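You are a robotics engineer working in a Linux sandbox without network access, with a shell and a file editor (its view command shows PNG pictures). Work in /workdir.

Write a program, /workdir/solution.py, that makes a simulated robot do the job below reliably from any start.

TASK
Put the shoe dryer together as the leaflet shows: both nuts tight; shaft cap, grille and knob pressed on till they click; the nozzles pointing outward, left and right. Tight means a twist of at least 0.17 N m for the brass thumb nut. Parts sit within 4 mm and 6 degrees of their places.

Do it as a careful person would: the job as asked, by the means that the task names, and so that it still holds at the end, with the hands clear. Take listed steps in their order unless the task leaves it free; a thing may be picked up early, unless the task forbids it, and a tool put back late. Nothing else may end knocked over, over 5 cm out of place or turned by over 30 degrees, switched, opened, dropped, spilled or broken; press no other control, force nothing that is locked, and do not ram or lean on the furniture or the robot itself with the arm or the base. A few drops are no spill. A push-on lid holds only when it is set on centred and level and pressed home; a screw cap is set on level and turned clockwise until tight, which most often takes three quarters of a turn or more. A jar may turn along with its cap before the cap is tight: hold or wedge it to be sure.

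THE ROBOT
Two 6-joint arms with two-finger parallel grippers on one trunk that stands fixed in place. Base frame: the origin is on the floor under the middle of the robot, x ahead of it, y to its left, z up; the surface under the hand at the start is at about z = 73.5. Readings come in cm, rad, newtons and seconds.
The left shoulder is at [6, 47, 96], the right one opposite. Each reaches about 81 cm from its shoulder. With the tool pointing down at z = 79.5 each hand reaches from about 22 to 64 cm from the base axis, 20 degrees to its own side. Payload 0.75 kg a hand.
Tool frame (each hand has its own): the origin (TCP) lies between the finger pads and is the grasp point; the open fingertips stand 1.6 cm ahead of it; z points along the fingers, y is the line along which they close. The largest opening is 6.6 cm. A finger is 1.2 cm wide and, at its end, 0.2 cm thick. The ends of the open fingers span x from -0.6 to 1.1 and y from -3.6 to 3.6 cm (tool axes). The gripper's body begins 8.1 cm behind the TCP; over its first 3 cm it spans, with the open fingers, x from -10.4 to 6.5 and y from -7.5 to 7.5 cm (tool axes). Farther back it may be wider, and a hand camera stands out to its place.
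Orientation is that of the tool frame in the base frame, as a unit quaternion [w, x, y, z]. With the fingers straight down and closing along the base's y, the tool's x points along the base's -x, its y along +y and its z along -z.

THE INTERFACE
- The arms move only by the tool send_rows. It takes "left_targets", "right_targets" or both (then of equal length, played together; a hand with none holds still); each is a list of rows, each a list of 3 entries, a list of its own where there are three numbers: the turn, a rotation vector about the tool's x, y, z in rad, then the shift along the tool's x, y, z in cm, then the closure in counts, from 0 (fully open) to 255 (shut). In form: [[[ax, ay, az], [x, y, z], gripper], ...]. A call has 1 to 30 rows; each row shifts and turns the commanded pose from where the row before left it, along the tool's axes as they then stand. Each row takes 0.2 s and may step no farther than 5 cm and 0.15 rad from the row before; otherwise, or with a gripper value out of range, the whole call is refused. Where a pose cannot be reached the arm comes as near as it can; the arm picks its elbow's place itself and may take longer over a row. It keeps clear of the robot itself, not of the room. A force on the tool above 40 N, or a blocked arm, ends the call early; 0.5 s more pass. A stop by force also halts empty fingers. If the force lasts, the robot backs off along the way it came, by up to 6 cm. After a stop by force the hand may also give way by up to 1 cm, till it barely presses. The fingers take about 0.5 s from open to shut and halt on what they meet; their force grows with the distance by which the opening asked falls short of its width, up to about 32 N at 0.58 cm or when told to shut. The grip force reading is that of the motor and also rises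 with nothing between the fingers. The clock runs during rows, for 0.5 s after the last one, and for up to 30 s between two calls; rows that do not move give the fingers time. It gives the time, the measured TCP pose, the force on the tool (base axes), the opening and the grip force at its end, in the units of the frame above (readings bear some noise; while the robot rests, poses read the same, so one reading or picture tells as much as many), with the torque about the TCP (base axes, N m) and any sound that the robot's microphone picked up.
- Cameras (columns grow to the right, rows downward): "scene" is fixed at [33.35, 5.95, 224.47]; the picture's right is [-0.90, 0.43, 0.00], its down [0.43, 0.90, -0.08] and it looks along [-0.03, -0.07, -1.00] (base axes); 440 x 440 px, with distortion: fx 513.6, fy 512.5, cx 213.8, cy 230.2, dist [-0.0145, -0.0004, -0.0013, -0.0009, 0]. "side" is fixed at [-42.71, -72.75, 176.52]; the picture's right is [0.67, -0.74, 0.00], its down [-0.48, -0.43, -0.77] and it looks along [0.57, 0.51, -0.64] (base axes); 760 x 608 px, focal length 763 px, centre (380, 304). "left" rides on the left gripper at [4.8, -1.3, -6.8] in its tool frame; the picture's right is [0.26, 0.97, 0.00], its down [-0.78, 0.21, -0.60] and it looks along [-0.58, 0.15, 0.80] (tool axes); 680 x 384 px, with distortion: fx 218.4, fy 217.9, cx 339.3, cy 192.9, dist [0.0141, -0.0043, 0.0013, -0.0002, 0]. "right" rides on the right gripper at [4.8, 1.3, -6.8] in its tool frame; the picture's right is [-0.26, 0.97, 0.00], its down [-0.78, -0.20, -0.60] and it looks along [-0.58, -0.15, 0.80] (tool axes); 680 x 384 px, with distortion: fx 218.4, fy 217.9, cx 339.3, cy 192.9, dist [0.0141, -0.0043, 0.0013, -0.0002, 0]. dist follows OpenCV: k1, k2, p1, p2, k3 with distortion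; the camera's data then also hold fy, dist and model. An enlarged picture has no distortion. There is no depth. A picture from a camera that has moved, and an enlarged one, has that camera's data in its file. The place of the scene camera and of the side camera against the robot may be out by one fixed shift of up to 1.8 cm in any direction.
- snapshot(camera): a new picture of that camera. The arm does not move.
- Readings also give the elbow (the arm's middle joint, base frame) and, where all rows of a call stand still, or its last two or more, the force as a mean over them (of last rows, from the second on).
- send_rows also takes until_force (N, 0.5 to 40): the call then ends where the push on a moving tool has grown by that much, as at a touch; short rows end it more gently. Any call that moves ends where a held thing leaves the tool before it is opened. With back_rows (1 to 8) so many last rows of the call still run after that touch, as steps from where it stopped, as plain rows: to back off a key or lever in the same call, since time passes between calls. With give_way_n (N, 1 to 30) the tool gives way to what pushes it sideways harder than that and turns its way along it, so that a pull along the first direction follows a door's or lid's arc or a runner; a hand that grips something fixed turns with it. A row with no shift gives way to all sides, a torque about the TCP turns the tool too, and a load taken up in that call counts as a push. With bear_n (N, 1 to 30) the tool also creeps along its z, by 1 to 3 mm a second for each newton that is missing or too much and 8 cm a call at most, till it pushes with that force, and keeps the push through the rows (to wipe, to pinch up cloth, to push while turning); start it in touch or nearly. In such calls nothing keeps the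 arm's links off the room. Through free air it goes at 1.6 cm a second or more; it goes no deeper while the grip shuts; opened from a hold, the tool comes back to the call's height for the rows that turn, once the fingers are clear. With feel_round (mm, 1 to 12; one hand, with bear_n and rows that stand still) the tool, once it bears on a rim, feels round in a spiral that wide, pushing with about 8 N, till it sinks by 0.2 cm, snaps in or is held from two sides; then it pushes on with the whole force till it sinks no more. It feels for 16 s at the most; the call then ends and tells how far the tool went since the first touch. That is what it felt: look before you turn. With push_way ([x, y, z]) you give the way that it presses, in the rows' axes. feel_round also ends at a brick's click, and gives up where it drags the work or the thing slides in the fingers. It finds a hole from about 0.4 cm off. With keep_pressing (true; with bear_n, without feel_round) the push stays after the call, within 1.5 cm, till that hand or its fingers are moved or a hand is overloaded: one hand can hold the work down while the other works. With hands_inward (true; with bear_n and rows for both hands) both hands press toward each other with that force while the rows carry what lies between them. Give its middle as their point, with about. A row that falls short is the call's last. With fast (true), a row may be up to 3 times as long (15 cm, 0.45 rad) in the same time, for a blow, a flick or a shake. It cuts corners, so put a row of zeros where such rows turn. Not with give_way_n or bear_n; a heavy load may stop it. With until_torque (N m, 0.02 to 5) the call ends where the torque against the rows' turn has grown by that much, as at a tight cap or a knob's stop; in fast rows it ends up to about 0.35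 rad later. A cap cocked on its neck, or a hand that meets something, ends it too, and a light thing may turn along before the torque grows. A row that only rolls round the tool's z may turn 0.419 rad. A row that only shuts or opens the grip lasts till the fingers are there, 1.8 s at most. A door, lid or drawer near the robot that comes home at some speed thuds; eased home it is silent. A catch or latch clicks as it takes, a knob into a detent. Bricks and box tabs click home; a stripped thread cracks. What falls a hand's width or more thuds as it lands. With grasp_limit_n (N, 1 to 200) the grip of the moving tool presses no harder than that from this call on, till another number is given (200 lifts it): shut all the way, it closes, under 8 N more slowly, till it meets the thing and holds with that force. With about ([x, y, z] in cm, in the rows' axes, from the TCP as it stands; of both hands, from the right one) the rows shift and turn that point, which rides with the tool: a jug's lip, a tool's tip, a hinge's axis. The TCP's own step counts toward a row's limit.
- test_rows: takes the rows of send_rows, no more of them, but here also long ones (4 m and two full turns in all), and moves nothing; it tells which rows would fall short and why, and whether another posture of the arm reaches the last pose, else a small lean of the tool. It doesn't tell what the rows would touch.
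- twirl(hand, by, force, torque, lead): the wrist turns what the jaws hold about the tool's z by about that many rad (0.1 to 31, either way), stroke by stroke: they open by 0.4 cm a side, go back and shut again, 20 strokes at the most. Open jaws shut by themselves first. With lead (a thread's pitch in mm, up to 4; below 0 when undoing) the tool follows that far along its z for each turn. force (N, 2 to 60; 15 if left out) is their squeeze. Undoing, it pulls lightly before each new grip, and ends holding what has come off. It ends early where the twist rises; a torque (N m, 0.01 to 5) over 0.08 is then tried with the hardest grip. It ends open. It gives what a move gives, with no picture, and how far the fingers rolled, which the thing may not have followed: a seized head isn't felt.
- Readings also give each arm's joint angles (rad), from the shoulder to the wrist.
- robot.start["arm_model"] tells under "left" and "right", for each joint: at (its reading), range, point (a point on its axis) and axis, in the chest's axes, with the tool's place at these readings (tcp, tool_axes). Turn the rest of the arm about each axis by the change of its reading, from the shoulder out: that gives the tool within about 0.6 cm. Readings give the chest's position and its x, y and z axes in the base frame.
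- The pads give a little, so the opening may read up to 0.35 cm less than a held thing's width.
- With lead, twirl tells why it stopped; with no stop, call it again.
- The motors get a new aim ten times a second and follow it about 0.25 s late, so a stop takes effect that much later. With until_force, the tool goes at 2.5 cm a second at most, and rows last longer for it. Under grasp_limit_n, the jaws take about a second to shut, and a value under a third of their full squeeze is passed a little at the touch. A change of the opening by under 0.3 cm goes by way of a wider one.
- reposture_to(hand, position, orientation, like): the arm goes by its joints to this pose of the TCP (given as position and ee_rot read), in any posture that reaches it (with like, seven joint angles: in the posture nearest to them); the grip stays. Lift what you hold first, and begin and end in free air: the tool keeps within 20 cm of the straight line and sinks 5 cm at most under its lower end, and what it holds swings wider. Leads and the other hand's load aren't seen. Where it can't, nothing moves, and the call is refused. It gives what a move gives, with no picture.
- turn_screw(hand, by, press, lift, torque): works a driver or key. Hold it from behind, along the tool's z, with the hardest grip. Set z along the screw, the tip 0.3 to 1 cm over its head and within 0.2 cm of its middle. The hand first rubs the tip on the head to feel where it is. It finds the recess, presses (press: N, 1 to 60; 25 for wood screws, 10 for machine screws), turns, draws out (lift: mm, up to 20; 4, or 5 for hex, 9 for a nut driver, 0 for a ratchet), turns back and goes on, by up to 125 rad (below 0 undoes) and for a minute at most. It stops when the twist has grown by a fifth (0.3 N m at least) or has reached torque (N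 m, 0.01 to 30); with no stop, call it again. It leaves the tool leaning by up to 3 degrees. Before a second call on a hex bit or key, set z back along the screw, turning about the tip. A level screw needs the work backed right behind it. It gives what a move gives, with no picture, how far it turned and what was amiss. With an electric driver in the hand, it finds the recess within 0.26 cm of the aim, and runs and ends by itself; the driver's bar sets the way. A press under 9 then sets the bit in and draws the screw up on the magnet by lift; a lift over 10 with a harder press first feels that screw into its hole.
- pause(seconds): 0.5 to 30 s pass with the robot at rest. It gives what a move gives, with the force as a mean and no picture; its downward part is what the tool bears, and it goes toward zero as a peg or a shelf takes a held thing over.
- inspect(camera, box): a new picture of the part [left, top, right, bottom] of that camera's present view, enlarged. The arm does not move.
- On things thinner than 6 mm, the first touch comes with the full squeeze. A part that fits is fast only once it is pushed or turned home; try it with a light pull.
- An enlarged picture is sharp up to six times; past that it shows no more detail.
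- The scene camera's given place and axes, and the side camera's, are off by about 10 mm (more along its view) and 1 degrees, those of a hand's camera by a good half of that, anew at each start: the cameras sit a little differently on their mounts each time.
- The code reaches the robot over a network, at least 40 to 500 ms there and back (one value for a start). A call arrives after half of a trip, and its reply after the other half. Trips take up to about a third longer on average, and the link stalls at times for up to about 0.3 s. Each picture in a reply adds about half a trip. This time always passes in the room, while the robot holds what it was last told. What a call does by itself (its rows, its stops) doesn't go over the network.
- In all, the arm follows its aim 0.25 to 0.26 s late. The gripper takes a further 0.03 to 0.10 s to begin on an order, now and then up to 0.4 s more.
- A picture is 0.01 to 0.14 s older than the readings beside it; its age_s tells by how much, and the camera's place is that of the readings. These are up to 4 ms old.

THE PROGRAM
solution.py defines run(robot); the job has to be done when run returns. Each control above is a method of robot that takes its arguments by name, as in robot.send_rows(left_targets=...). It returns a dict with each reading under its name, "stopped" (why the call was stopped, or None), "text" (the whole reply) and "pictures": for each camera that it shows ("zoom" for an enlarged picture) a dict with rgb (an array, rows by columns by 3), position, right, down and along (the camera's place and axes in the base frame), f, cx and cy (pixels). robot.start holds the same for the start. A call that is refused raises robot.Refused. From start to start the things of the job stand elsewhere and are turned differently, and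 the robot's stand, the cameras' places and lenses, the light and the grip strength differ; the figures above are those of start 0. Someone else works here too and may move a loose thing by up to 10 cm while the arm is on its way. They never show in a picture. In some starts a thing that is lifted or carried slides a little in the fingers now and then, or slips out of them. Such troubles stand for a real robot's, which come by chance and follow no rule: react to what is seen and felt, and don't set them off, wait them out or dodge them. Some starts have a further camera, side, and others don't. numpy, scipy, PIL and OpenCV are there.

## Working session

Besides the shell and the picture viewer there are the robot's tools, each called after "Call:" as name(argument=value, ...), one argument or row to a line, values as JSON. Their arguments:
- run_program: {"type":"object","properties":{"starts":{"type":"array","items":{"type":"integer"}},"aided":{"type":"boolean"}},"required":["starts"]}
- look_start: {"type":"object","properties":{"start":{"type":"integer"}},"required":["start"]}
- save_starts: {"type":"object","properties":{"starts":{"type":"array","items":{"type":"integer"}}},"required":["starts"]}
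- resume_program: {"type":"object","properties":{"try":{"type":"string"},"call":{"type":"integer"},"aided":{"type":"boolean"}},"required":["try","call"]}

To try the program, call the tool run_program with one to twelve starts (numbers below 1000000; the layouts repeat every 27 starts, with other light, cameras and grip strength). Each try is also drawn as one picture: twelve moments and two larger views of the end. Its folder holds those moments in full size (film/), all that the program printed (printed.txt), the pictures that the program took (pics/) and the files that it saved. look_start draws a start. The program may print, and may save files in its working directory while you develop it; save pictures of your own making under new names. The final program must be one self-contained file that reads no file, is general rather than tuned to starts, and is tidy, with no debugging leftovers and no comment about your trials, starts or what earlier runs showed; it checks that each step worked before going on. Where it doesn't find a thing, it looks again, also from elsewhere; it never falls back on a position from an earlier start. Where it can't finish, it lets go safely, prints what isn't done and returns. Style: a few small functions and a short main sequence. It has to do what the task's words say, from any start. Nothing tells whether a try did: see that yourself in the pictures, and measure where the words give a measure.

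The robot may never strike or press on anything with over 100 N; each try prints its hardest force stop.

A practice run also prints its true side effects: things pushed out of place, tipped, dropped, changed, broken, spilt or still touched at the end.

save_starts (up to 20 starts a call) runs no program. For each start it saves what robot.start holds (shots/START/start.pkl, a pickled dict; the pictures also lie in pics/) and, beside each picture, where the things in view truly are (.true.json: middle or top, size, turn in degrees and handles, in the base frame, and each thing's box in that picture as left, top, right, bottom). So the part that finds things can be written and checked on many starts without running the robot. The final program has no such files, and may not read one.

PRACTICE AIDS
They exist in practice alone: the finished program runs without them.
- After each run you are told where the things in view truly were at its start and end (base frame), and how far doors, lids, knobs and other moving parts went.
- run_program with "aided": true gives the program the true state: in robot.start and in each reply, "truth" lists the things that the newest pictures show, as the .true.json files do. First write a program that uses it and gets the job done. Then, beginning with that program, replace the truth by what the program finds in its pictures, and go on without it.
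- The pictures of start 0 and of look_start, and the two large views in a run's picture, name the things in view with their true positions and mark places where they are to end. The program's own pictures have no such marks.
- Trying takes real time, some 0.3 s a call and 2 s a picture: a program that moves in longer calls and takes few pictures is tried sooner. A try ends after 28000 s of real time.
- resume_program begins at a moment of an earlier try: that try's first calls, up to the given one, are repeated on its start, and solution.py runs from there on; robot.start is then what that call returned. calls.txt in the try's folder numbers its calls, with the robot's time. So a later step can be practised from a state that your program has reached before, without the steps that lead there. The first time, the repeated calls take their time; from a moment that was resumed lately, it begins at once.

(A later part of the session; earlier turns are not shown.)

```bash
cd /workdir && cat src/b_models.py src/c_track.py; cat sh.py mm.py exp/common.py exp/inj.py exp/full.py
```

```text
# ---------------------------------------------------------------- the parts (cm, origin under the middle)

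FEET, RIM, DECK, SPIGOT = 0.2, 6.0, 6.4, 2.0
RINGS = [(9.2, 0), (-9.2, 0)]
GUIDES = [(4.2, 0), (-4.2, 0)]
STUDS = [(0, 5.6), (0, -5.6)]
TIMER = (5.2, -5.2)
SPIGOTS = [(10.2, 4.0), (-10.2, 4.0), (10.2, -4.0), (-10.2, -4.0)]
PEGS = [(x, 0) for x in (-10.65, -3.55, 3.55, 10.65)]
MARKS = {"housing": block(1.49, 1.28, 0.4, 5.12, 1, 0.3).at((5.22, -5.3, 0)),
         "lid": circle(0.435, 0.4, -1).at((*TIMER, 0)), "nut": circle(0.32, 1.56, -1, 30)}
PLATFORM = solid((-20, 17.5), (-61, 61), (76.8, 84.2)) + rod(9, 84.2, 100).at((6, 47, 0), (6, -47, 0))


def at_height(spots, z):
    return [(x, y, z) for x, y in spots]


def pin(radius, low, high, face, shade):
    return rod(radius, low, high - 0.2, shade) + circle(face, high, 1)


def box_shape():
    """The outside of the housing."""
    shape = rectangle(13.35, 7.45, 0.1, -1, 0.9, 0.5) + solid((-13.2, 13.2), (-7.2, 7.2), (0, 0.4))
    for k in (-1, 1):
        shape += solid((-13.0, 13.0), (k * 7.1, k * 7.5), (0.2, 5.85))
        shape += solid((k * 13.1, k * 13.5), (-7.0, 7.0), (0.2, 5.85))
    return shape


def pins_shape():
    """The studs and the timer's shaft."""
    return (pin(0.24, RIM, 7.85, 0.21, 0).at(*at_height(STUDS, 0))
            + pin(0.295, 5.2, 7.3, 0.21, -1).at((*TIMER, 0)))


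def inside_shape():
    """What the open housing shows."""
    corners = [(0.79, 2.72), (0.79, 3.59), (-0.79, 3.59), (-0.79, 2.72), (-0.49, 2.72), (-0.49, 3.31),
               (0.49, 3.31), (0.49, 2.72), (0.79, 2.72)]
    guide = path(at_height(corners, 3.4), 1) + solid((-0.75, 0.75), (2.75, 3.55), (0.4, 3.3))
    return (bead(rectangle(13.3, 7.28, 5.8, 0, 0.65, 0.4), 0.16)
            + ring(2.09, 2.41, 1.5).at(*at_height(RINGS, 0))
            + guide.at(*[(x, y, 0, a) for x, y in GUIDES for a in (0, math.pi)])
            + circle(2.04, 1.53, 1) + pin(0.29, 1.7, 4.75, 0.19, -1)
            + (rod(0.79, 0.4, RIM, -1, 0.4) + circle(0.79, RIM)).at(*at_height(STUDS, 0))
            + MARKS["housing"])


def lid_shape():
    spigot = (rod(1.3, 0.4, 2.15) + cone(1.3, 2.15, 1.19, 2.6) + ring(0.98, 1.19, 2.6) + circle(1.3, 0.4, -1))
    return (solid((-13.5, 13.5), (-7.5, 7.5), (0, 0.4)) + rectangle(13.5, 7.5, 0.4, 1, 0, 0.4)
            + circle(2.37, 0.4, -1) + circle(0.36, 0.4, -1).at(*at_height(STUDS, 0))
            + MARKS["lid"] + spigot.at(*at_height(SPIGOTS, 0)))


def filter_shape():
    window = (path([(2.8, -0.38, 0.4), (2.8, -0.38, 4.38), (0.2, -0.38, 4.38), (0.2, -0.38, 0.4)], -1, 0.2)
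              + path([(0.2, -0.27, 0.4), (2.8, -0.27, 0.4)], -1))
    half = (window.at((0, 0, 0), (-3, 0, 0)) + path([(-3.17, -0.38, 4.77), (3.17, -0.38, 4.77)], 1)
            + path([(3.18, -0.3, 4.78), (3.18, 0.3, 4.78)], 1, 0.06) + path([(3.18, -0.3, 0.02), (3.18, 0.3, 0.02)], 0, 0.06)
            + path([(3.18, -0.38, 4.7), (3.18, -0.38, 0.02), (-3.18, -0.38, 0.02), (-3.18, -0.38, 4.7)]))
    half += solid((2.8, 3.2), (-0.4, 0.4), (0, 4.8))
    return (half.at((0, 0, 0, 0), (0, 0, 0, math.pi)) + solid((-3.2, 3.2), (-0.28, 0.28), (0, 4.8))
            + solid((-3.2, 3.2), (-0.4, 0.4), (4.38, 4.8)))


def grille_shape():
    rings = sum((circle(r, 1.17) for r in (2.19, 1.8, 1.59, 1.2, 0.99, 0.6)), Shape())
    return rod(2.8, 0.28, 1.17) + circle(2.8, 0.28) + circle(2.8, 1.17) + rod(2.3, 0, 0.28) + rings


def tube_shape(height):
    shoulder = height - SPIGOT
    return (rod(1.7, 0, shoulder - 0.04, -1) + circle(1.71, 0, -1) + circle(1.68, shoulder - 0.04)
            + rod(1.3, shoulder, height - 0.3) + circle(1.14, height) + circle(1.03, height, -1))


def nozzle_shape():
    pipe, mouth = horn([(-0.03, 2.4, 1.74), (0.275, 4.1, 1.59), (1.125, 5.165, 1.484),
                        (2.67, 5.93, 1.287), (4.21, 6.455, 1.036)])
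    opening = circle(0.87, 0.03, -1, 40) + circle(0.98, 0.03, 0, 40)
    return pipe + opening.moved(mouth) + rod(1.72, 0, 2.4) + circle(1.72, 0) + circle(1.4, 0)


SHAPES = {
    "housing": box_shape() + pins_shape() + inside_shape(),
    "closed housing": box_shape() + pins_shape() + lid_shape().at((0, 0, RIM)),
    "lid": lid_shape(),
    "fan": (Shape(hulls=rod(2.7, 0, 2.2).hulls) + ring(2.09, 2.7, 2.2) + ring(0.35, 0.7, 2.2)
            + circle(2.68, 0) + circle(2.7, 2.0, 1)),
    "cap": (rod(0.7, 0, 1.2, 0, 0.1) + circle(0.7, 0, 0, 40) + circle(0.7, 1.2, 0, 40)
            + cone(0.7, 1.2, 0.37, 1.5) + circle(0.37, 1.5, 1, 30)),
    "filter": filter_shape(),
    "pot": rod(2.0, 0, 4.0) + circle(1.99, 0.05) + bead(circle(1.8, 3.97), 0.2) + Shape(hulls=rod(1.85, 4, 4.2).hulls),
    "nut": (rod(1.19, 0.66, 1.56, 0, 0.1) + circle(1.19, 0.66, 0, 50) + circle(1.17, 1.56, 0, 70) + MARKS["nut"]
            + Shape(hulls=rod(0.55, 0, 0.66).hulls)),
    "grille": grille_shape(),
    "knob": rod(1.2, 0, 1.35, 0, 0.1) + circle(1.19, 0, 0, 50) + circle(1.14, 1.46, 1, 70),
    "long tube": tube_shape(14.2),
    "short tube": tube_shape(8.2),
    "nozzle": nozzle_shape(),
    "rack": block(12.6, 2.4, 0, 0.8, 1, 0.4) + (rod(1.1, 0.8, 2.0) + circle(1.1, 2.0)).at(*at_height(PEGS, 0)),
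    "stand": block(2.7, 3.8, 0, 2.4),
}


def finger_edges(width):
    """The fingers' outline as the hand camera sees it, in the tool frame."""
    shape = Shape()
    for k in (-1, 1):
        corners = [(1.49, 1.58, -1.5), (0.89, 0.15, 1.6), (0.89, 0, 1.6), (-0.12, 0, 1.6), (-2.09, 0.56, -4)]
        shape += path([(x, k * (width / 2 + y), z) for x, y, z in corners], -k, 0.12)
    return shape


FINGER = np.array([(1.6, -0.15, 0.9, 0, 0.2), (-1.5, -1.25, 1.5, 0.3, 1.6),
                   (-5.5, -2.9, 3.1, 0.7, 3.1), (-8.1, -3, 3, 0.9, 3.1)])
PALM = [((-3, 3), (-8.2, 8.2), (-11, -8)), ((-11, -3), (-2.9, 2.9), (-14.5, -9.6)),
        ((3, 6.7), (-2.7, 2.7), (-11, -6.5)), ((-3.8, 3.8), (-3.8, 3.8), (-24, -11))]
PALM_HULLS = [solid(*spans).hulls[0] for spans in PALM]


def finger_hulls(width, margin=0.0):
    return [Hull(np.array([(x, k * (width / 2 + y), z + margin) for z, x0, x1, y0, y1 in FINGER
                           for x in (x0 - margin, x1 + margin) for y in (y0 - margin, y1 + margin)])) for k in (-1, 1)]


@functools.cache
def hand_points(width):
    """Points on the skin of the hand, in the tool frame; the fingers come first."""
    points = []
    for z in (1.6, 1.1, 0.5, -0.2, -1, -2, -3.2, -4.5, -6):
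        x0, x1, y0, y1 = (np.interp(-z, -FINGER[:, 0], column) for column in FINGER.T[1:])
        points += [(x, k * (width / 2 + y), z) for x in np.linspace(x0, x1, 3) for y in (y0, y1) for k in (-1, 1)]
    for spans in PALM:
        grid = itertools.product(*[np.linspace(a, b, 2 + int((b - a) / 2.8)) for a, b in spans])
        points += [p for p in grid if any(v in span for v, span in zip(p, spans))]
    return np.array(points)


# ---------------------------------------------------------------- fitting shapes to pictures

PAD = 48


class Lens:
    """A pinhole camera at a pose."""

    def __init__(self, picture, camera):
        self.f, self.centre = picture["f"], np.array([picture["cx"], picture["cy"]])
        self.size, self.camera, self.eye = np.array(picture["rgb"].shape[1::-1]), camera, camera[:3, 3]

    def local(self, points):
        return (points - self.camera[:3, 3]) @ self.camera[:3, :3]

    def pixels(self, points):
        p = self.local(points)
        return self.centre + self.f * p[..., :2] / np.maximum(p[..., 2:], 0.1)

    def inside(self, points, margin=3):
        at = self.pixels(points)
        return ((at > margin) & (at < self.size - 1 - margin)).all(-1) & (self.local(points)[..., 2] > 2)

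    def on_level(self, pixels, z):
        """Where the rays of these pixels meet the height z."""
        flat_rays = (np.asarray(pixels, float) - self.centre) / self.f
        rays = flat_rays @ self.camera[:3, :2].T + self.camera[:3, 2]
        return self.camera[:3, 3] + rays * (z - self.camera[2, 3]) / np.minimum(rays[..., 2:], -0.05)


class View(Lens):
    """An undistorted picture, its camera's pose and the solids that block it."""

    def __init__(self, picture, camera, blockers=()):
        super().__init__(picture, camera)
        self.rgb, self.blockers, self.maps = np.ascontiguousarray(picture["rgb"]), list(blockers), {}
        light = cv2.GaussianBlur(np.log(self.rgb.astype(np.float32) + 20), (0, 0), 0.9)
        gx, gy = (cv2.Sobel(light, -1, a, 1 - a, scale=1 / 8) for a in (1, 0))
        mean = np.full((1, 3), 1 / 3)
        self.tensor = cv2.merge([cv2.transform(g, mean) for g in (gx * gx, gx * gy, gy * gy)])
        self.slope = cv2.merge([cv2.transform(g, mean) for g in (gx, gy)])
        self.faint = max(0.018, 3.0 * math.sqrt(np.median(self.tensor[::4, ::4, 0])))

    def free(self, points):
        seen = self.inside(points)
        if seen.any():
            aim = unit(points[seen].mean(0) - self.eye)
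            spread = math.acos(min(1, (unit(points[seen] - self.eye) @ aim).min()))
            for hull in self.blockers:
                way = hull.middle - self.eye
                far = math.sqrt(way @ way)
                if far < hull.radius or math.acos(min(1, way @ aim / far)) < spread + math.asin(hull.radius / far):
                    seen[seen] = ~hull.hides(points[seen], self.eye)
        return seen

    def visible(self, shape, T, most=1200):
        """The contour samples of the shape at T (in its own frame) that this view shows."""
        eye = carry(inv(T), self.camera[:3, 3])
        rows = shape.contours(eye)
        rows = rows[self.free(carry(T, rows[:, :3]))]
        rows = rows[abs((unit(rows[:, :3] - eye) * rows[:, 3:6]).sum(1)) < 0.996]
        rows = rows[np.linspace(0, len(rows) - 1, min(len(rows), most)).astype(int)]
        for hull in shape.hulls:
            rows = rows[~hull.hides(rows[:, :3], eye)]
        return rows

    def project(self, rows, T):
        points = carry(T, rows[:, :3])
        at = self.pixels(points)
        along = unit(self.pixels(points + 0.01 * rows[:, 3:6] @ T[:3, :3].T) - at)
        return points, at, np.c_[-along[:, 1], along[:, 0]]

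    def sample(self, image, at):
        at = at.astype(np.float32)
        return cv2.remap(image, at[..., 0], at[..., 1], cv2.INTER_LINEAR)

    def contrast(self, tensor, nx, ny):
        """Edge contrast across the normal (nx, ny), less that along it."""
        across = nx * nx * tensor[..., 0] + 2 * nx * ny * tensor[..., 1] + ny * ny * tensor[..., 2]
        along = tensor[..., 0] + tensor[..., 2] - across
        return np.sqrt(np.maximum(across - 3 * along, 0))

    def nearest_edges(self, at, normals, shades, reach):
        """Per sample: the signed distance to the likeliest edge, and its strength."""
        steps = np.arange(-reach - 1, reach + 2)
        spots = at[:, None] + steps[:, None] * normals[:, None]
        along = 1.5 * np.c_[normals[:, 1], -normals[:, 0]][:, None]
        tensor = sum(self.sample(self.tensor, spots + k * along) for k in (-1, 0, 1)) / 3
        c = self.contrast(tensor, normals[:, :1], normals[:, 1:])
        left, mid, right = c[:, :-2], c[:, 1:-1], c[:, 2:]
        rise = (self.sample(self.slope, spots[:, 1:-1]) * normals[:, None]).sum(2) * shades[:, None]
        strength = (mid / (mid + 0.5 * self.faint)) ** 2 * ((mid > left) & (mid >= right) & (rise <= 0))
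        best = np.arange(len(at)), (strength * np.exp(-(steps[1:-1] / (1.3 * reach)) ** 2)).argmax(1)
        fine = 0.5 * (left - right)[best] / np.minimum((left - 2 * mid + right)[best], -1e-9)
        return steps[1:-1][best[1]] + np.clip(fine, -0.5, 0.5), strength[best]

    def edge_maps(self, cell):
        """Coarse, padded maps of edge strength for eight directions."""
        if cell not in self.maps:
            maps = []
            for a in np.arange(8) * math.pi / 8:
                c = self.contrast(self.tensor, math.cos(a), math.sin(a))
                c = cv2.dilate(c * c / (c * c + 2 * self.faint ** 2), np.ones((cell + 1, cell + 1)))
                maps.append(np.pad(cv2.GaussianBlur(c[cell // 2::cell, cell // 2::cell], (0, 0), 0.6), PAD))
            self.maps[cell] = maps
        return self.maps[cell]

    def best_shifts(self, shape, T, reach, count, paint=None):
        """Scores and poses, shifted across the view by up to reach cm, where the edges
        match best; with a paint mask, also where the body lies on that paint."""
        rows = self.visible(shape, T, 160)
        if len(rows) < 12:
            return []
        points, at, normals = self.project(rows, T)
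        scale = self.f / self.local(points)[:, 2].mean()
        cell = int(np.clip(math.sqrt(reach * scale) / 2, 2, 8))
        n = min(math.ceil(reach * scale / cell), PAD - 2)
        maps, bins = self.edge_maps(cell), direction_bins(normals)
        corners = (at // cell).astype(int) + PAD - n
        score = sum(maps[b][v:v + 2 * n + 1, u:u + 2 * n + 1] for b, (u, v) in zip(bins, corners)) / len(at)
        if paint is not None:
            grid = cell * np.stack(np.meshgrid(*[np.arange(-n, n + 1)] * 2), -1).reshape(-1, 2)
            body = self.sample(paint, self.pixels(carry(T, shape.body))[:, None] + grid)
            score *= body.mean(0).reshape(score.shape) ** 0.5
        peaks = np.argwhere(score == cv2.dilate(score, np.ones((5, 5))))
        peaks = peaks[np.argsort(-score[tuple(peaks.T)])[:count]]
        middle = points.mean(0)
        aims = middle + (peaks[:, ::-1] - n) @ self.camera[:3, :2].T * cell / scale
        return [(score[tuple(p)], pose(self.eye, between(middle - self.eye, aim - self.eye)) @ pose(-self.eye) @ T)
                for p, aim in zip(peaks, aims)]

    def best_slides(self, shape, T, reach):
        """Scores and poses, slid on the table by up to reach cm and turned, where the edges match best."""
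        rows, maps, found = self.visible(shape, T, 120), np.array(self.edge_maps(6)), []
        steps = np.arange(-reach, reach + 0.1, 0.4)
        shifts = np.stack(np.meshgrid(steps, steps, [0]), -1).reshape(-1, 3)
        for yaw in np.arange(-2.5 * reach, 2.5 * reach + 1, 2.5) * DEG if len(rows) > 12 else []:
            S = T @ flat(0, 0, 0, yaw)
            points, _, normals = self.project(rows, S)
            at = np.clip(self.pixels(points + shifts[:, None]) // 6, -1, self.size // 6 + 1).astype(int) + PAD
            score = maps[direction_bins(normals), at[..., 1], at[..., 0]].mean(1)
            found += [(score[k], shifted(S, shifts[k])) for k in np.argsort(-score)[:12]]
        return found


def direction_bins(normals):
    return np.round(np.arctan2(normals[:, 1], normals[:, 0]) * 8 / math.pi).astype(int) % 8


def distinct(guesses, count):
    """The best of these scored poses, without near repeats."""
    kept = []
    for score, T in sorted(guesses, key=lambda guess: -guess[0]):
        if len(kept) < count and all(norm(T[:3, 3] - S[:3, 3]) > 0.6 or norm(T[:3, :3] - S[:3, :3]) > 0.3 for _, S in kept):
            kept.append((score, T))
    return kept


class Fit:
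    """A fitted pose, the share of its edges that were found, and its covariance about the middle."""

    def __init__(self, T, score=0.0, count=0, cover=np.eye(6) * 99, middle=(0, 0, 0)):
        self.T, self.score, self.count, self.cover, self.middle = T, score, count, cover, middle
        self.spread = np.sqrt(np.diag(cover))


def doubt(shift, tilt, axes=np.eye(3)):
    """Information matrix for a pose known to shift (cm) and tilt (degrees) along axes."""
    sigma = np.r_[np.broadcast_to(shift, 3), np.broadcast_to(tilt, 3) * DEG]
    frame = np.kron(np.eye(2), axes)
    return frame @ np.diag(sigma ** -2.0) @ frame.T


def edge_equations(view, rows, T, pivot, reach):
    points, at, normals = view.project(rows, T)
    miss, strength = view.nearest_edges(at, normals, rows[:, 6], reach)
    p = view.local(points)
    pull = np.c_[normals, -(normals * p[:, :2]).sum(1) / p[:, 2]] * (view.f / p[:, 2:]) @ view.camera[:3, :3].T
    return np.c_[pull, cross(points - pivot, pull)], miss, strength, view.f / p[:, 2]


def refine(shape, views, T, prior, information, reaches=(9, 6, 4, 3, 2, 2)):
    """Move T till the shape's edges lie on those of the views."""
    middle = shape.middle
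    for k, reach in enumerate(reaches):
        if k % 2 == 0:
            seen = [(v, rows) for v in views for rows in [v.visible(shape, T)] if len(rows) > 5]
        if not seen:
            return Fit(T)
        pivot = carry(T, middle)
        parts = [edge_equations(v, rows, T, pivot, reach) for v, rows in seen]
        J, miss, strength, scale = (np.concatenate(p) for p in zip(*parts))
        noise = np.hypot(0.6, 0.012 * scale)
        drift, step = offset(T, prior, middle), np.zeros(6)
        for width in (0.6 * reach, 0.35 * reach, 0.2 * reach):
            weight = strength / (1 + ((miss - J @ step) / np.hypot(width, noise)) ** 2) ** 2
            weight *= 0.15 / (noise ** 2 + 0.01 * reach ** 2)
            H = J.T @ (J * weight[:, None]) + information
            step = np.linalg.solve(H, J.T @ (weight * miss) - information @ drift)
        T = nudged(T, step, pivot)
    score = np.mean(strength * np.exp(-0.5 * ((miss - J @ step) / (1.6 * noise)) ** 2))
    return Fit(T, score, len(miss), inv(H), middle)


def locate(shape, views, prior, information, reach=0.0, tries=3):
    """The best fit within about reach cm of the prior pose."""
    starts = [prior] + ([T for _, T in views[0].best_shifts(shape, prior, reach, tries)] if reach else [])
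    fits = [refine(shape, views, T, prior, information) for T in starts]
    most = max(f.count for f in fits)
    return max(fits, key=lambda f: f.score * min(1, f.count / (0.6 * most + 1)))
import sys,re
# sh.py RUNDIR pattern before after : condensed log around a pattern
L=open('runs/%s/log.txt'%sys.argv[1]).read().replace('\n     [o',' [o').splitlines()
drop=re.compile(sys.argv[5] if len(sys.argv)>5 else r'^      ?\d+ \[|^   lower|^   ease')
L=[l for l in L if not drop.search(l)]
last=-1
for i,l in enumerate(L):
    if re.search(sys.argv[2],l):
        a=max(last+1,i-int(sys.argv[3])); last=min(len(L)-1,i+int(sys.argv[4]))
        if a<=last: print('--'); print('\n'.join(x[:170] for x in L[a:last+1]))
import sys,cv2,numpy as np
# mm.py W COLS run:n,n,n run:n,n ... -> v/a.png (all tiles cropped/padded to 16:9)
W,C=int(sys.argv[1]),int(sys.argv[2]); H=W*385//680; ims=[]
for a in sys.argv[3:]:
    r,ns=a.split(':')
    for n in ns.split(','):
        im=cv2.imread('runs/%s/o/%03d.jpg'%(r,int(n))); k=min(W/im.shape[1],H/im.shape[0]); im=cv2.resize(im,None,fx=k,fy=k,interpolation=cv2.INTER_AREA)
        t=np.zeros((H,W,3),'u1'); t[:min(H,im.shape[0]),:min(W,im.shape[1])]=im[:H,:W]; cv2.putText(t,r.split('start')[1]+':'+n,(2,16),0,.6,(0,255,255),2); ims.append(t)
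while len(ims)%C: ims.append(ims[0]*0)
cv2.imwrite('v/a.png',np.vstack([np.hstack(ims[i:i+C]) for i in range(0,len(ims),C)]))


import pickle,sys,os
np.set_printoptions(precision=2,suppress=True,linewidth=200)
SHOWN=[0]; CALLS=[0]; TRUTH={}; AUDITS=[0]
NAMES={'dryer housing':'housing','dryer lid':'lid','yellow fan wheel':'fan','red shaft cap':'cap','blue filter':'filter','green charcoal pot':'pot','long air tube':'long tube','short air tube':'short tube','orange nozzle':'nozzle'}
def audit(cell,view):
    n=cell.robot.n; tr={(t['name'],)+tuple(np.round(t['centre'])):t for k in range(n-9,n+1) for t in TRUTH.get(k,[])}
    for t in tr.values():
        k=NAMES.get(t['name']); c=np.array(t['centre'])
        if k:
            d=min([norm((x.middle()-c)[:2]) for x in cell.bench.all(k)],default=99)
            if d>(1.2 if k!='nozzle' else 1.8 if t.get('tilt',0)<5 else 3.5): print('  AUDIT',k,c,t.get('tilt',0),round(d,1))
    if AUDITS[0]<3: pickle.dump(dict(pic=view.dump,camera=view.camera,truth=list(tr.values()),start={k:v for k,v in cell.robot.start.items() if k!='pictures'}),open('over%d.pkl'%AUDITS[0],'wb'))
    AUDITS[0]+=1; show(view,*[(t.shape,t.T) for t in cell.bench.things])
def show(view,*fits):
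    im=(255*(view.rgb[:,:,::-1]/255.)**0.7).astype('u1').copy()
    for shape,T in fits:
        rows=view.visible(shape,T,3000)
        if len(rows):
            _,at,n=view.project(rows,T); d,s=view.nearest_edges(at,n,rows[:,6],3)
            for a,dd,ss in zip(at,d,s): cv2.circle(im,tuple(np.round(a*4).astype(int)),3,(0,255,0) if abs(dd)<1.5 and ss>.25 else (0,0,255),-1,cv2.LINE_AA,2)
    os.makedirs('o',exist_ok=True); cv2.imwrite('o/%03d.jpg'%SHOWN[0],im); print('     [o%03d] c%d'%(SHOWN[0],CALLS[0])); SHOWN[0]+=1
class Counted:
    def __init__(s,robot,n=0): s.r,s.n,s.start,s.Refused=robot,n,robot.start,robot.Refused
    def __getattr__(s,k):
        f=getattr(s.r,k)
        def g(**kw):
            s.n+=1; CALLS[0]=s.n; r=f(**kw); s.last=r
            for t in r.get('truth',[]): TRUTH.setdefault(s.n,[]).append(t)
            for l in r['text'].splitlines():
                if any(w in l.lower() for w in('sound','click','heard','thud','short','crack')): print('    TEXT',s.n,l[:300])
            return r
        return g
def save(cell,tag):
    b=cell.bench; slots=[s for v in SLOTS.values() for s in v]
    st=dict(n=cell.robot.n,start=cell.robot.start,cal=(cell.calibration.state,cell.calibration.cover),busy=cell.busy,ground=b.ground,table=b.table,
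      things=[(t.kind,t.T,[i for i,s in enumerate(slots) if s is t.slot]) for t in b.things],
      stiction={s:a.stiction for s,a in cell.arms.items()},arms={s:(a.lag,a.closure,b.things.index(a.load) if a.load else None,a.held,a.reply) for s,a in cell.arms.items()})
    import gzip; pickle.dump(st,gzip.open(f'st_{tag}.pkl','wb',1)); print('== saved',tag,'call',cell.robot.n,flush=True)
def restore(robot,f):
    import gzip; st=pickle.load(gzip.open(f)); robot=Counted(robot,st['n']); robot.start=st['start']; cell=Cell(robot); b=cell.bench; slots=[s for v in SLOTS.values() for s in v]
    cell.calibration.state,cell.calibration.cover=st['cal']; cell.busy,b.ground,b.table=st['busy'],st['ground'],st['table']
    for k,T,i in st['things']: b.things.append(Thing(k,T)); b.things[-1].slot=slots[i[0]] if i else None
    for s,(lag,cl,ld,held,reply) in st['arms'].items():
        a=cell.arms[s]; a.lag,a.closure,a.load,a.held=lag,cl,None if ld is None else b.things[ld],held; a.note(reply)
        if 'stiction' in st: a.stiction=st['stiction'][s]
    return cell
def logged(f):
    def run(robot):
        sys.stdout=open('log.txt','w',buffering=1)
        try: f(robot)
        except Exception:
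            import traceback; traceback.print_exc(file=sys.stdout)
        finally: sys.stdout.close(); sys.stdout=sys.__stdout__
    return run
def brief(r): return ' | '.join(l for l in r['text'].splitlines() if not any(l.startswith(w) for w in('left_pos','right_pos','left_ee','right_ee','chest','left_joint','right_joint','left_elbow','right_elbow','left_mean','right_mean','left_grasp','right_grasp')))
START=int(os.getcwd().split('start')[-1]) if 'start' in os.getcwd() else -1
import time
T0=time.time()
def last_truth(name):
    for n in sorted(TRUTH,reverse=True):
        for t in TRUTH[n]:
            if t['name']==name: return n,np.array(t['centre']),t.get('tilt',0),t.get('yaw')
DROPS=[]
_travel=Cell.travel
def travel(self,arm,T):
    if not (arm.load and DROPS and arm.load.kind==DROPS[0][0]): return _travel(self,arm,T)
    kind,part=DROPS.pop(0); follow=arm.follow
    arm.follow=lambda path,**o: follow(path[:max(1,round(part*len(path)))],**o)
    try: _travel(self,arm,T)
    finally: del arm.follow
    thing,arm.load=arm.load,None
    print('INJECT',kind,part,thing.middle())
    arm.grip(6.6); arm.grip(0)
    raise Trouble(f"the {kind} is not in the fingers",thing)
Cell.travel=travel
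_recover=recover
def recover(cell,lost,slot):
    _recover(cell,lost,slot)
    print('TRUE lid',last_truth('dryer lid'),[(t.middle(),round(angle_between(t.T[:3,2],UP)/DEG,1),round(yaw_of(t.T)/DEG)) for t in cell.bench.all('lid')])
@logged
def run(robot):
    global STUB_COST
    cell=Cell(Counted(robot)); cell.start(); bring_in_reach(cell)
    for k in ('fan','cap','filter','pot'): del SLOTS[k]
    if START in (74,78): STUB_COST=-8; drawbacks.cache_clear()
    else: DROPS.extend(('lid',p) for p in {65:(0.5,0.6),67:(0.45,0.7,0.8),57:(0.6,0.5,0.9),61:(0.7,1.0)}[START])
    try: fill(cell,SLOTS['lid'][0])
    finally: stand_down(cell)
import time
T0=time.time(); _run=run
@logged
def run(robot): _run(Counted(robot))
```

```bash
cd /workdir && grep -n "== done long tube\|== done short tube\|== done nozzle\|^Trouble\|^MOVE nozzle\|^MOVE long\|^MOVE short" runs/032_start86/log.txt | cut -c1-170
```

```text
45:MOVE short tube right False 2.6 [ 31.01 -15.68  79.7 ] [ 0.  0. -1.] [ 32.9 -53.3  73.5]
782:MOVE short tube right False 2.6 [ 31.52 -26.9   79.7 ] [ 0. -0. -1.] [ 58.5 -51.7  73.5]
950:Trouble: the grille is not where it was
1056:MOVE long tube right True 3.2 [ 43.17 -50.53  82.21] [-0.15  0.48 -0.87] [40.03  8.2  80.1 ]
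1108:== done long tube call 1005 cpu 185 wall 1986
1109:MOVE short tube right True 2.2 [ 32.8  -52.67  79.78] [-0.08  0.25 -0.97] [32.04  7.78 80.1 ]
1163:== done short tube call 1050 cpu 189 wall 2045
1164:MOVE long tube right True 0.8 [ 31.44 -37.46  85.7 ] [ 0.  0. -1.] [ 41.11 -12.16  80.1 ]
1226:== done long tube call 1102 cpu 194 wall 2109
1227:MOVE short tube right True 1.0 [ 58.82 -51.48  79.7 ] [ 0. -0. -1.] [ 33.18 -12.53  80.1 ]
1275:== done short tube call 1140 cpu 198 wall 2162
1276:MOVE nozzle right True 6.9 [ 42.63 -32.11  76.25] [-0.24 -0.56 -0.79] [40.03  8.26 92.  ]
1449:Trouble: the nozzle does not go in
1468:MOVE nozzle right True 5.5 [ 47.7  -53.27  75.82] [ 0.37  0.6  -0.71] [40.13  7.93 92.  ]
1553:Trouble: the nozzle is not to be seen in its place
1571:MOVE nozzle right True 8.2 [ 41.94 -42.65  75.31] [ 0.55 -0.32 -0.77] [40.11  8.18 92.  ]
1636:Trouble: the nozzle is not to be seen in its place
1654:MOVE nozzle right True 12.1 [ 56.16 -41.09  76.99] [-0.12  0.72 -0.68] [40.06  8.13 92.  ]
1710:Trouble: the nozzle is not to be seen in its place
1728:MOVE nozzle right True 15.8 [ 59.51 -19.83  76.64] [-0.06  0.76 -0.65] [40.12  8.14 92.  ]
1745:Trouble: the long tube is not on its spigot
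1774:MOVE long tube left True 0.8 [46.28 13.5  85.7 ] [ 0. -0. -1.] [40.08  8.23 80.1 ]
1778:Trouble: the long tube is not where it was
1812:MOVE long tube right False 13.6 [ 24.05 -43.29  75.79] [-0.21 -0.   -0.98] [ 52.1 -53.3  73.5]
1816:Trouble: the long tube is not where it was
1837:MOVE long tube left True 7.8 [23.32 26.78 75.79] [-0.21 -0.   -0.98] [40.08  8.23 80.1 ]
1841:Trouble: the long tube is not where it was
1876:Trouble: no long tube is to be seen
1895:MOVE long tube left True 0.8 [52.92 22.4  85.7 ] [ 0. -0. -1.] [40.08  8.23 80.1 ]
1899:Trouble: the long tube is not where it was
1918:MOVE long tube left True 0.8 [51.36 20.66 85.7 ] [ 0. -0. -1.] [40.08  8.23 80.1 ]
1923:Trouble: the long tube is not where it was
1944:MOVE long tube left True 10.0 [23.28  5.69 75.79] [-0.21 -0.   -0.98] [43.11  9.35 80.1 ]
1948:Trouble: the long tube is not where it was
1949:Trouble: the long tube is not where it was
1970:MOVE long tube left True 2.1 [58.37 19.64 84.28] [ 0.25  0.05 -0.97] [43.11  9.35 80.1 ]
1974:Trouble: the long tube is not where it was
2003:Trouble: there is no way to get at the part
2013:Trouble: there is no way to get at the part
2022:Trouble: there is no way to get at the part
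2031:Trouble: there is no way to get at the part
2040:Trouble: there is no way to get at the part
2049:Trouble: there is no way to get at the part
2050:Trouble: there is no way to get at the part
```

```bash
cd /workdir && sed -n '1276,1470p' runs/032_start86/log.txt | tr '\n' '~' | sed 's/~     \[o/ [o/g' | tr '~' '\n' | grep -v "^   ease" | cut -c1-150 | awk '!/^      +[0-9]+ \[/ || NR%2==0' | head -130
```

```text
MOVE nozzle right True 6.9 [ 42.63 -32.11  76.25] [-0.24 -0.56 -0.79] [40.03  8.26 92.  ]
  travel right [ 44.02 -28.84  81.85] risk 1.2 29
  track nozzle 0.63 141 [ 0.02 -0.08 -0.04] [ 2.38  0.65 -0.58] [o267] c1142
  track nozzle 0.61 139 [-0.   -0.05 -0.02] [ 0.26  0.11 -0.28] [o268] c1144
  at pick [ 0.12  0.09 -0.01]
  hold 0.68 101 3.22 [ 0.03 -0.07 -0.19 -0.44  0.74  0.25] [o269] c1150
  travel right [39.9   7.54 99.96] risk 1.7 49
  housing 0.75 65 [ 0.02 -0.09  0.06] [-0.06 -0.03 -0.12] [o270] c1153
  hold 0.64 102 3.22 [-0.1  -0.24 -0.15  1.51 -3.47  0.69] [o271] c1154
  seat 0.53 139 [-0.3 -0.1  0. ] load off [ 0.03  0.01  4.75 -4.73  1.95  0.33] [o272] c1154
  hold 0.58 102 3.22 [-0.01 -0.04 -0.01  0.68 -0.23  0.05] [o273] c1156
  seat 0.81 153 [-0.09  0.08 -0.01] load off [-0.23 -0.13  3.13 -0.11  1.16  0.51] [o274] c1156
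      1 [-0.23 -0.17] 0.81 [ 1.6  2.6 -0.3] [ 0.05 -1.08 -0.49] [0. 0.]
      3 [0.05 0.03] 0.85 [3.9 4.9 0.8] [-0.85 -0.31 -0.69] [0. 0.]
      5 [ 0.07 -0.1 ] 0.39 [ 1.4  0.9 -0.4] [-0.76 -0.38 -0.28] [0. 0.]
      7 [ 0.03 -0.11] 0.51 [-2.6 -3.6 -1.4] [-0.53 -0.39 -0.09] [0. 0.]
      9 [-0.04  0.05] 0.63 [-1.2 -1.6 -0.4] [-0.69 -0.19 -0.11] [0. 0.]
      11 [0.06 0.16] 0.71 [2.5 2.1 2. ] [-1.1   0.09 -0.03] [0. 0.]
      13 [-0.05  0.04] 0.1 [1.  0.6 0.2] [-0.9   0.06 -0.04] [0. 0.]
      15 [-0.06 -0.01] 0.05 [-0.5  0.2  0.5] [-0.65  0.22 -0.3 ] [0. 0.]
      17 [-0.06 -0.02] 0.03 [-1.  -0.8  0.8] [-0.73  0.16 -0.33] [0. 0.]
      19 [0.04 0.04] 0.02 [ 0.3 -0.7  0.4] [-0.77  0.45 -0.41] [0. 0.]
      21 [0.1  0.11] -0.02 [2.  2.4 7.9] [-1.12  0.58 -0.2 ] [0. 0.]
      23 [0.11 0.07] -0.04 [3.3 4.6 7. ] [-1.03  0.74  0.04] [ 0.   -0.04]
      25 [-0.09 -0.14] -0.05 [-1.1 -0.7  6.4] [-0.52  0.41 -0.14] [-0.04  0.  ]
  housing 0.68 117 [0.   0.43 0.04] [-0.22 -0.15 -0.28] [o275] c1183
  hold 0.57 102 3.22 [ 0.   -0.03 -0.01  0.56 -0.06  0.16] [o276] c1184
  seat 0.79 164 [-0.06 -0.29 -0.  ] load off [-0.44 -0.15  5.03 -0.11 -0.05  0.59] [o277] c1184
  hold 0.53 101 3.22 [-0.    0.12 -0.09 -0.65 -1.38 -1.18] [o278] c1186
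  seat 0.81 152 [ 0.18 -0.22  0.  ] load off [ 0.02 -0.07  4.04 -1.69 -1.96  0.26] [o279] c1186
      0 [ 0.02 -0.07] 1.74 [1.4 1.6 2. ] [ 1.69  1.96 -0.26] [-0.04  0.  ]
      2 [-0.09 -0.01] 0.5 [1.1 2.3 1.3] [ 1.11  0.68 -0.2 ] [-0.04  0.  ]
      4 [-0.07 -0.05] 0.31 [1.8 2.1 1.5] [ 1.    0.64 -0.31] [-0.04  0.  ]
      6 [0.   0.09] 0.06 [0.8 2.1 7.2] [0.06 0.45 0.01] [-0.04  0.  ]
      8 [0.02 0.04] 0.04 [1.3 1.6 6.7] [0.17 0.48 0.11] [ 0.   -0.04]
      10 [0.   0.03] 0.03 [1.7 4.  8.2] [-0.09  0.46 -0.  ] [ 0.04 -0.08]
      12 [ 0.   -0.09] 0.05 [2.1 4.7 9.3] [-0.09  0.46 -0.  ] [ 0.08 -0.12]
  housing 0.77 40 [ 0.02 -0.   -0.01] [-0.03 -0.   -0.07] [o280] c1200
  hold 0.56 100 3.22 [ 0.   -0.08  0.05  0.28  0.55  0.79] [o281] c1201
  seat 0.67 157 [-0.01 -0.21 -0.02] load off [ 0.05 -0.19  4.82  0.85  1.18 -0.62] [o282] c1201
  hold 0.52 101 3.22 [-0.01  0.07 -0.1  -0.68 -1.72 -0.76] [o283] c1203
  seat 0.81 148 [ 0.08 -0.21 -0.01] load off [ 0.19  0.03  3.6  -0.09 -1.15  0.02] [o284] c1203
      0 [0.19 0.03] 1.3 [0.5 1.6 1.8] [ 0.09  1.15 -0.02] [ 0.08 -0.12]
      2 [ 0.06 -0.11] 0.54 [0.5 0.2 0.3] [ 0.53  1.14 -0.35] [ 0.08 -0.12]
      4 [ 0.01 -0.1 ] 0.24 [0.2 1.3 1.3] [ 0.66  0.73 -0.24] [ 0.08 -0.12]
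      6 [-0.02 -0.07] 0.05 [-1.3 -1.9  3.1] [ 0.64  0.58 -0.3 ] [ 0.08 -0.12]
      8 [ 0.08 -0.08] 0.09 [ 0.  -0.5  1.8] [ 0.4   0.71 -0.36] [ 0.08 -0.12]
      10 [0.13 0.03] 0.09 [1.3 1.8 7.7] [-0.16  0.59 -0.34] [ 0.08 -0.12]
      12 [ 0.1  -0.09] 0.05 [ 2.3  4.1 10.3] [-0.32  0.55 -0.2 ] [ 0.08 -0.16]
      14 [ 0.09 -0.1 ] 0.05 [2.5 2.7 9.5] [-0.42  0.61 -0.09] [-0.16  0.04]
  housing 0.38 227 [ 0.25 -0.82  0.42] [-0.04 -0.03 -0.13] [o285] c1219
  hold 0.56 101 3.22 [ 0.01 -0.03  0.05  0.1   0.52  0.37] [o286] c1220
  seat 0.85 133 [-0.2   0.71 -0.  ] load off [ 0.03 -0.02  4.95 -0.78 -0.69  0.22] [o287] c1220
  hold 0.53 101 3.22 [ 0.   -0.   -0.    0.01  0.03  0.02] [o288] c1222
  seat 0.64 131 [-0.13  0.73  0.  ] load off [-0.27  0.12  3.39 -0.2  -0.32  0.4 ] [o289] c1222
      0 [-0.27  0.12] 1.09 [1.  1.4 2. ] [ 0.2   0.32 -0.4 ] [-0.16  0.04]
      2 [-0.1   0.04] 0.51 [0.8 0.5 1.2] [ 0.13  0.4  -0.38] [-0.16  0.04]
      4 [-0.14 -0.03] 0.03 [1.5 1.5 3.9] [ 0.25  0.17 -0.29] [-0.16  0.04]
      6 [-0.12  0.01] 0.03 [-1.2 -1.7  3.9] [ 0.04  0.14 -0.13] [-0.16  0.04]
      8 [-0.04  0.11] 0.05 [1.8 0.5 5.8] [-0.34  0.37  0.03] [-0.16  0.04]
      10 [-0.09  0.09] 0.04 [3.7 2.3 9.5] [-0.64  0.27  0.15] [-0.16  0.04]
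      12 [-0.18 -0.08] 0.03 [4.5 3.1 8.8] [-0.66  0.39  0.29] [-0.2  -0.04]
  housing 0.66 88 [-0.43  0.16 -0.79] [ 0.43 -0.05 -0.05] [o290] c1237
  hold 0.55 101 3.18 [-0.   -0.03  0.02  0.53  0.4   0.29] [o291] c1238
  seat 0.69 151 [-0.24  0.74 -0.02] load off [-0.33 -0.06  5.06  1.67  0.99  0.2 ] [o292] c1238
  hold 0.56 101 3.18 [-0.   -0.04 -0.01  0.7  -0.24 -0.  ] [o293] c1240
  seat 0.65 136 [-0.09  0.7  -0.01] load off [ 0.03 -0.01  3.37  0.97  0.3   0.53] [o294] c1240
      1 [ 0.   -0.15] 0.66 [1.4 1.7 0.4] [-0.41 -0.19 -0.54] [-0.04 -0.24]
      3 [-0.01 -0.21] 0.28 [0.2 0.8 1.3] [-0.34 -0.18 -0.36] [-0.04 -0.24]
      5 [-0.07 -0.2 ] 0.01 [1.9 1.3 2.5] [-0.34 -0.18 -0.36] [-0.04 -0.24]
      7 [-0.11 -0.12] -0.03 [2.1 2.  6.6] [-0.69 -0.32 -0.36] [-0.04 -0.24]
      9 [-0.08 -0.13] -0.03 [3.  2.8 9.7] [-0.92 -0.44 -0.41] [ 0.   -0.24]
      11 [-0.   -0.19] -0.04 [-0.7  1.   7.8] [-0.96 -0.39 -0.32] [ 0.08 -0.24]
      13 [ 0.06 -0.29] -0.03 [-3.4 -2.4  6.7] [-0.81 -0.41 -0.31] [ 0.2 -0.2]
  housing 0.4 227 [-0.09  1.02  0.04] [-0.07  0.04 -0.11] [o295] c1255
  hold 0.56 100 3.2 [ 0.02 -0.06  0.01  0.86  0.08  0.22] [o296] c1256
  seat 0.47 131 [-0.14 -0.35 -0.  ] load off [ 0.14 -0.33  4.97  1.06  1.3   0.75] [o297] c1256
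  hold 0.6 100 3.2 [-0.   -0.01 -0.02  0.32 -0.68 -0.25] [o298] c1258
  seat 0.84 156 [ 0.01 -0.32  0.  ] load off [-0.15  0.09  3.35 -1.87  0.36  0.35] [o299] c1258
      0 [-0.15  0.09] 1.05 [1.5 1.5 1.4] [ 1.87 -0.36 -0.35] [ 0.2 -0.2]
      2 [ 0.08 -0.14] 0.32 [1.2 1.8 0.9] [ 1.36 -0.51 -0.74] [ 0.2 -0.2]
      4 [ 0.19 -0.09] 0.05 [2.3 2.5 4.1] [ 0.5  -0.81 -0.41] [ 0.2 -0.2]
      6 [ 0.22 -0.12] 0.05 [1.7 3.9 4.6] [ 0.39 -0.84 -0.51] [ 0.2 -0.2]
      8 [ 0.24 -0.21] 0.06 [2.  4.1 8.1] [ 0.14 -0.74 -0.06] [ 0.2  -0.24]
      10 [ 0.08 -0.03] 0.06 [4.7 1.4 6.8] [ 0.09 -0.32  0.02] [-0.24  0.12]
  housing 0.32 245 [ 0.24 -0.91  0.52] [-0.21 -0.11  0.46] [o300] c1271
  travel right [ 33.37  -7.35 101.85] risk 0.3 8
  housing 0.82 46 [-0.1  -0.02 -0.03] [-0.16 -0.01  0.47] [o301] c1273
  travel right [34.01 -6.23 97.02] risk 0.6 17
  housing 0.49 222 [ 0.09 -0.63 -0.38] [ 1.16 -0.53  0.35] [o302] c1275
Trouble: the nozzle does not go in
  travel right [ 47.31 -54.1   78.94] risk 1.2 34
  hold 0.63 100 3.2 [ 0.01  0.09 -0.01 -0.04  1.05 -0.42] [o303] c1278
   lower [-0.   -0.    1.12] [-1.7  0.8  1.1]
   lower [-0.11  0.02  0.63] [-1.5  0.1  0.4]
   lower [-0.19  0.08  0.28] [-1.9  0.3  2.3]
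   lower [-0.14  0.09  0.27] [-4.3  0.5  4.5]
   lower [-0.1   0.11  0.26] [-4.3  1.7  6.9]
  track nozzle 0.66 138 [ 0.4   0.03 -0.34] [ 0.04 -0.04 -1.16] [o304] c1287
  travel right [ 24. -66. 106.] risk 0.7 20
  housing 0.66 241 [-0.01  0.29 -0.01] [-0.01 -0.    0.32] [o305] c1297
  found nozzle 0.67 [ 47.89 -53.08  73.46] 1.0
  found nozzle 0.66 [ 42.62 -43.07  73.41] 1.0
  found nozzle 0.63 [ 56.   -40.46  73.47] 1.0
  found nozzle 0.61 [ 59.53 -19.56  73.54] 1.0 [o306] c1297
MOVE nozzle right True 5.5 [ 47.7  -53.27  75.82] [ 0.37  0.6  -0.71] [40.13  7.93 92.  ]
  travel right [ 45.35 -57.04  81.24] risk 0.6 18
  track nozzle 0.71 128 [ 0.22 -0.03  0.07] [0.35 0.63 0.37]
```

```bash
cd /workdir && rm -f v/a.png && python mm.py 560 3 032_start86:270,272,274,277,279,284,287,294,299 && ls -la v/a.png
```

```text
-rw-r--r-- 1 agent agent 1962929 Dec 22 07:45 v/a.png
```

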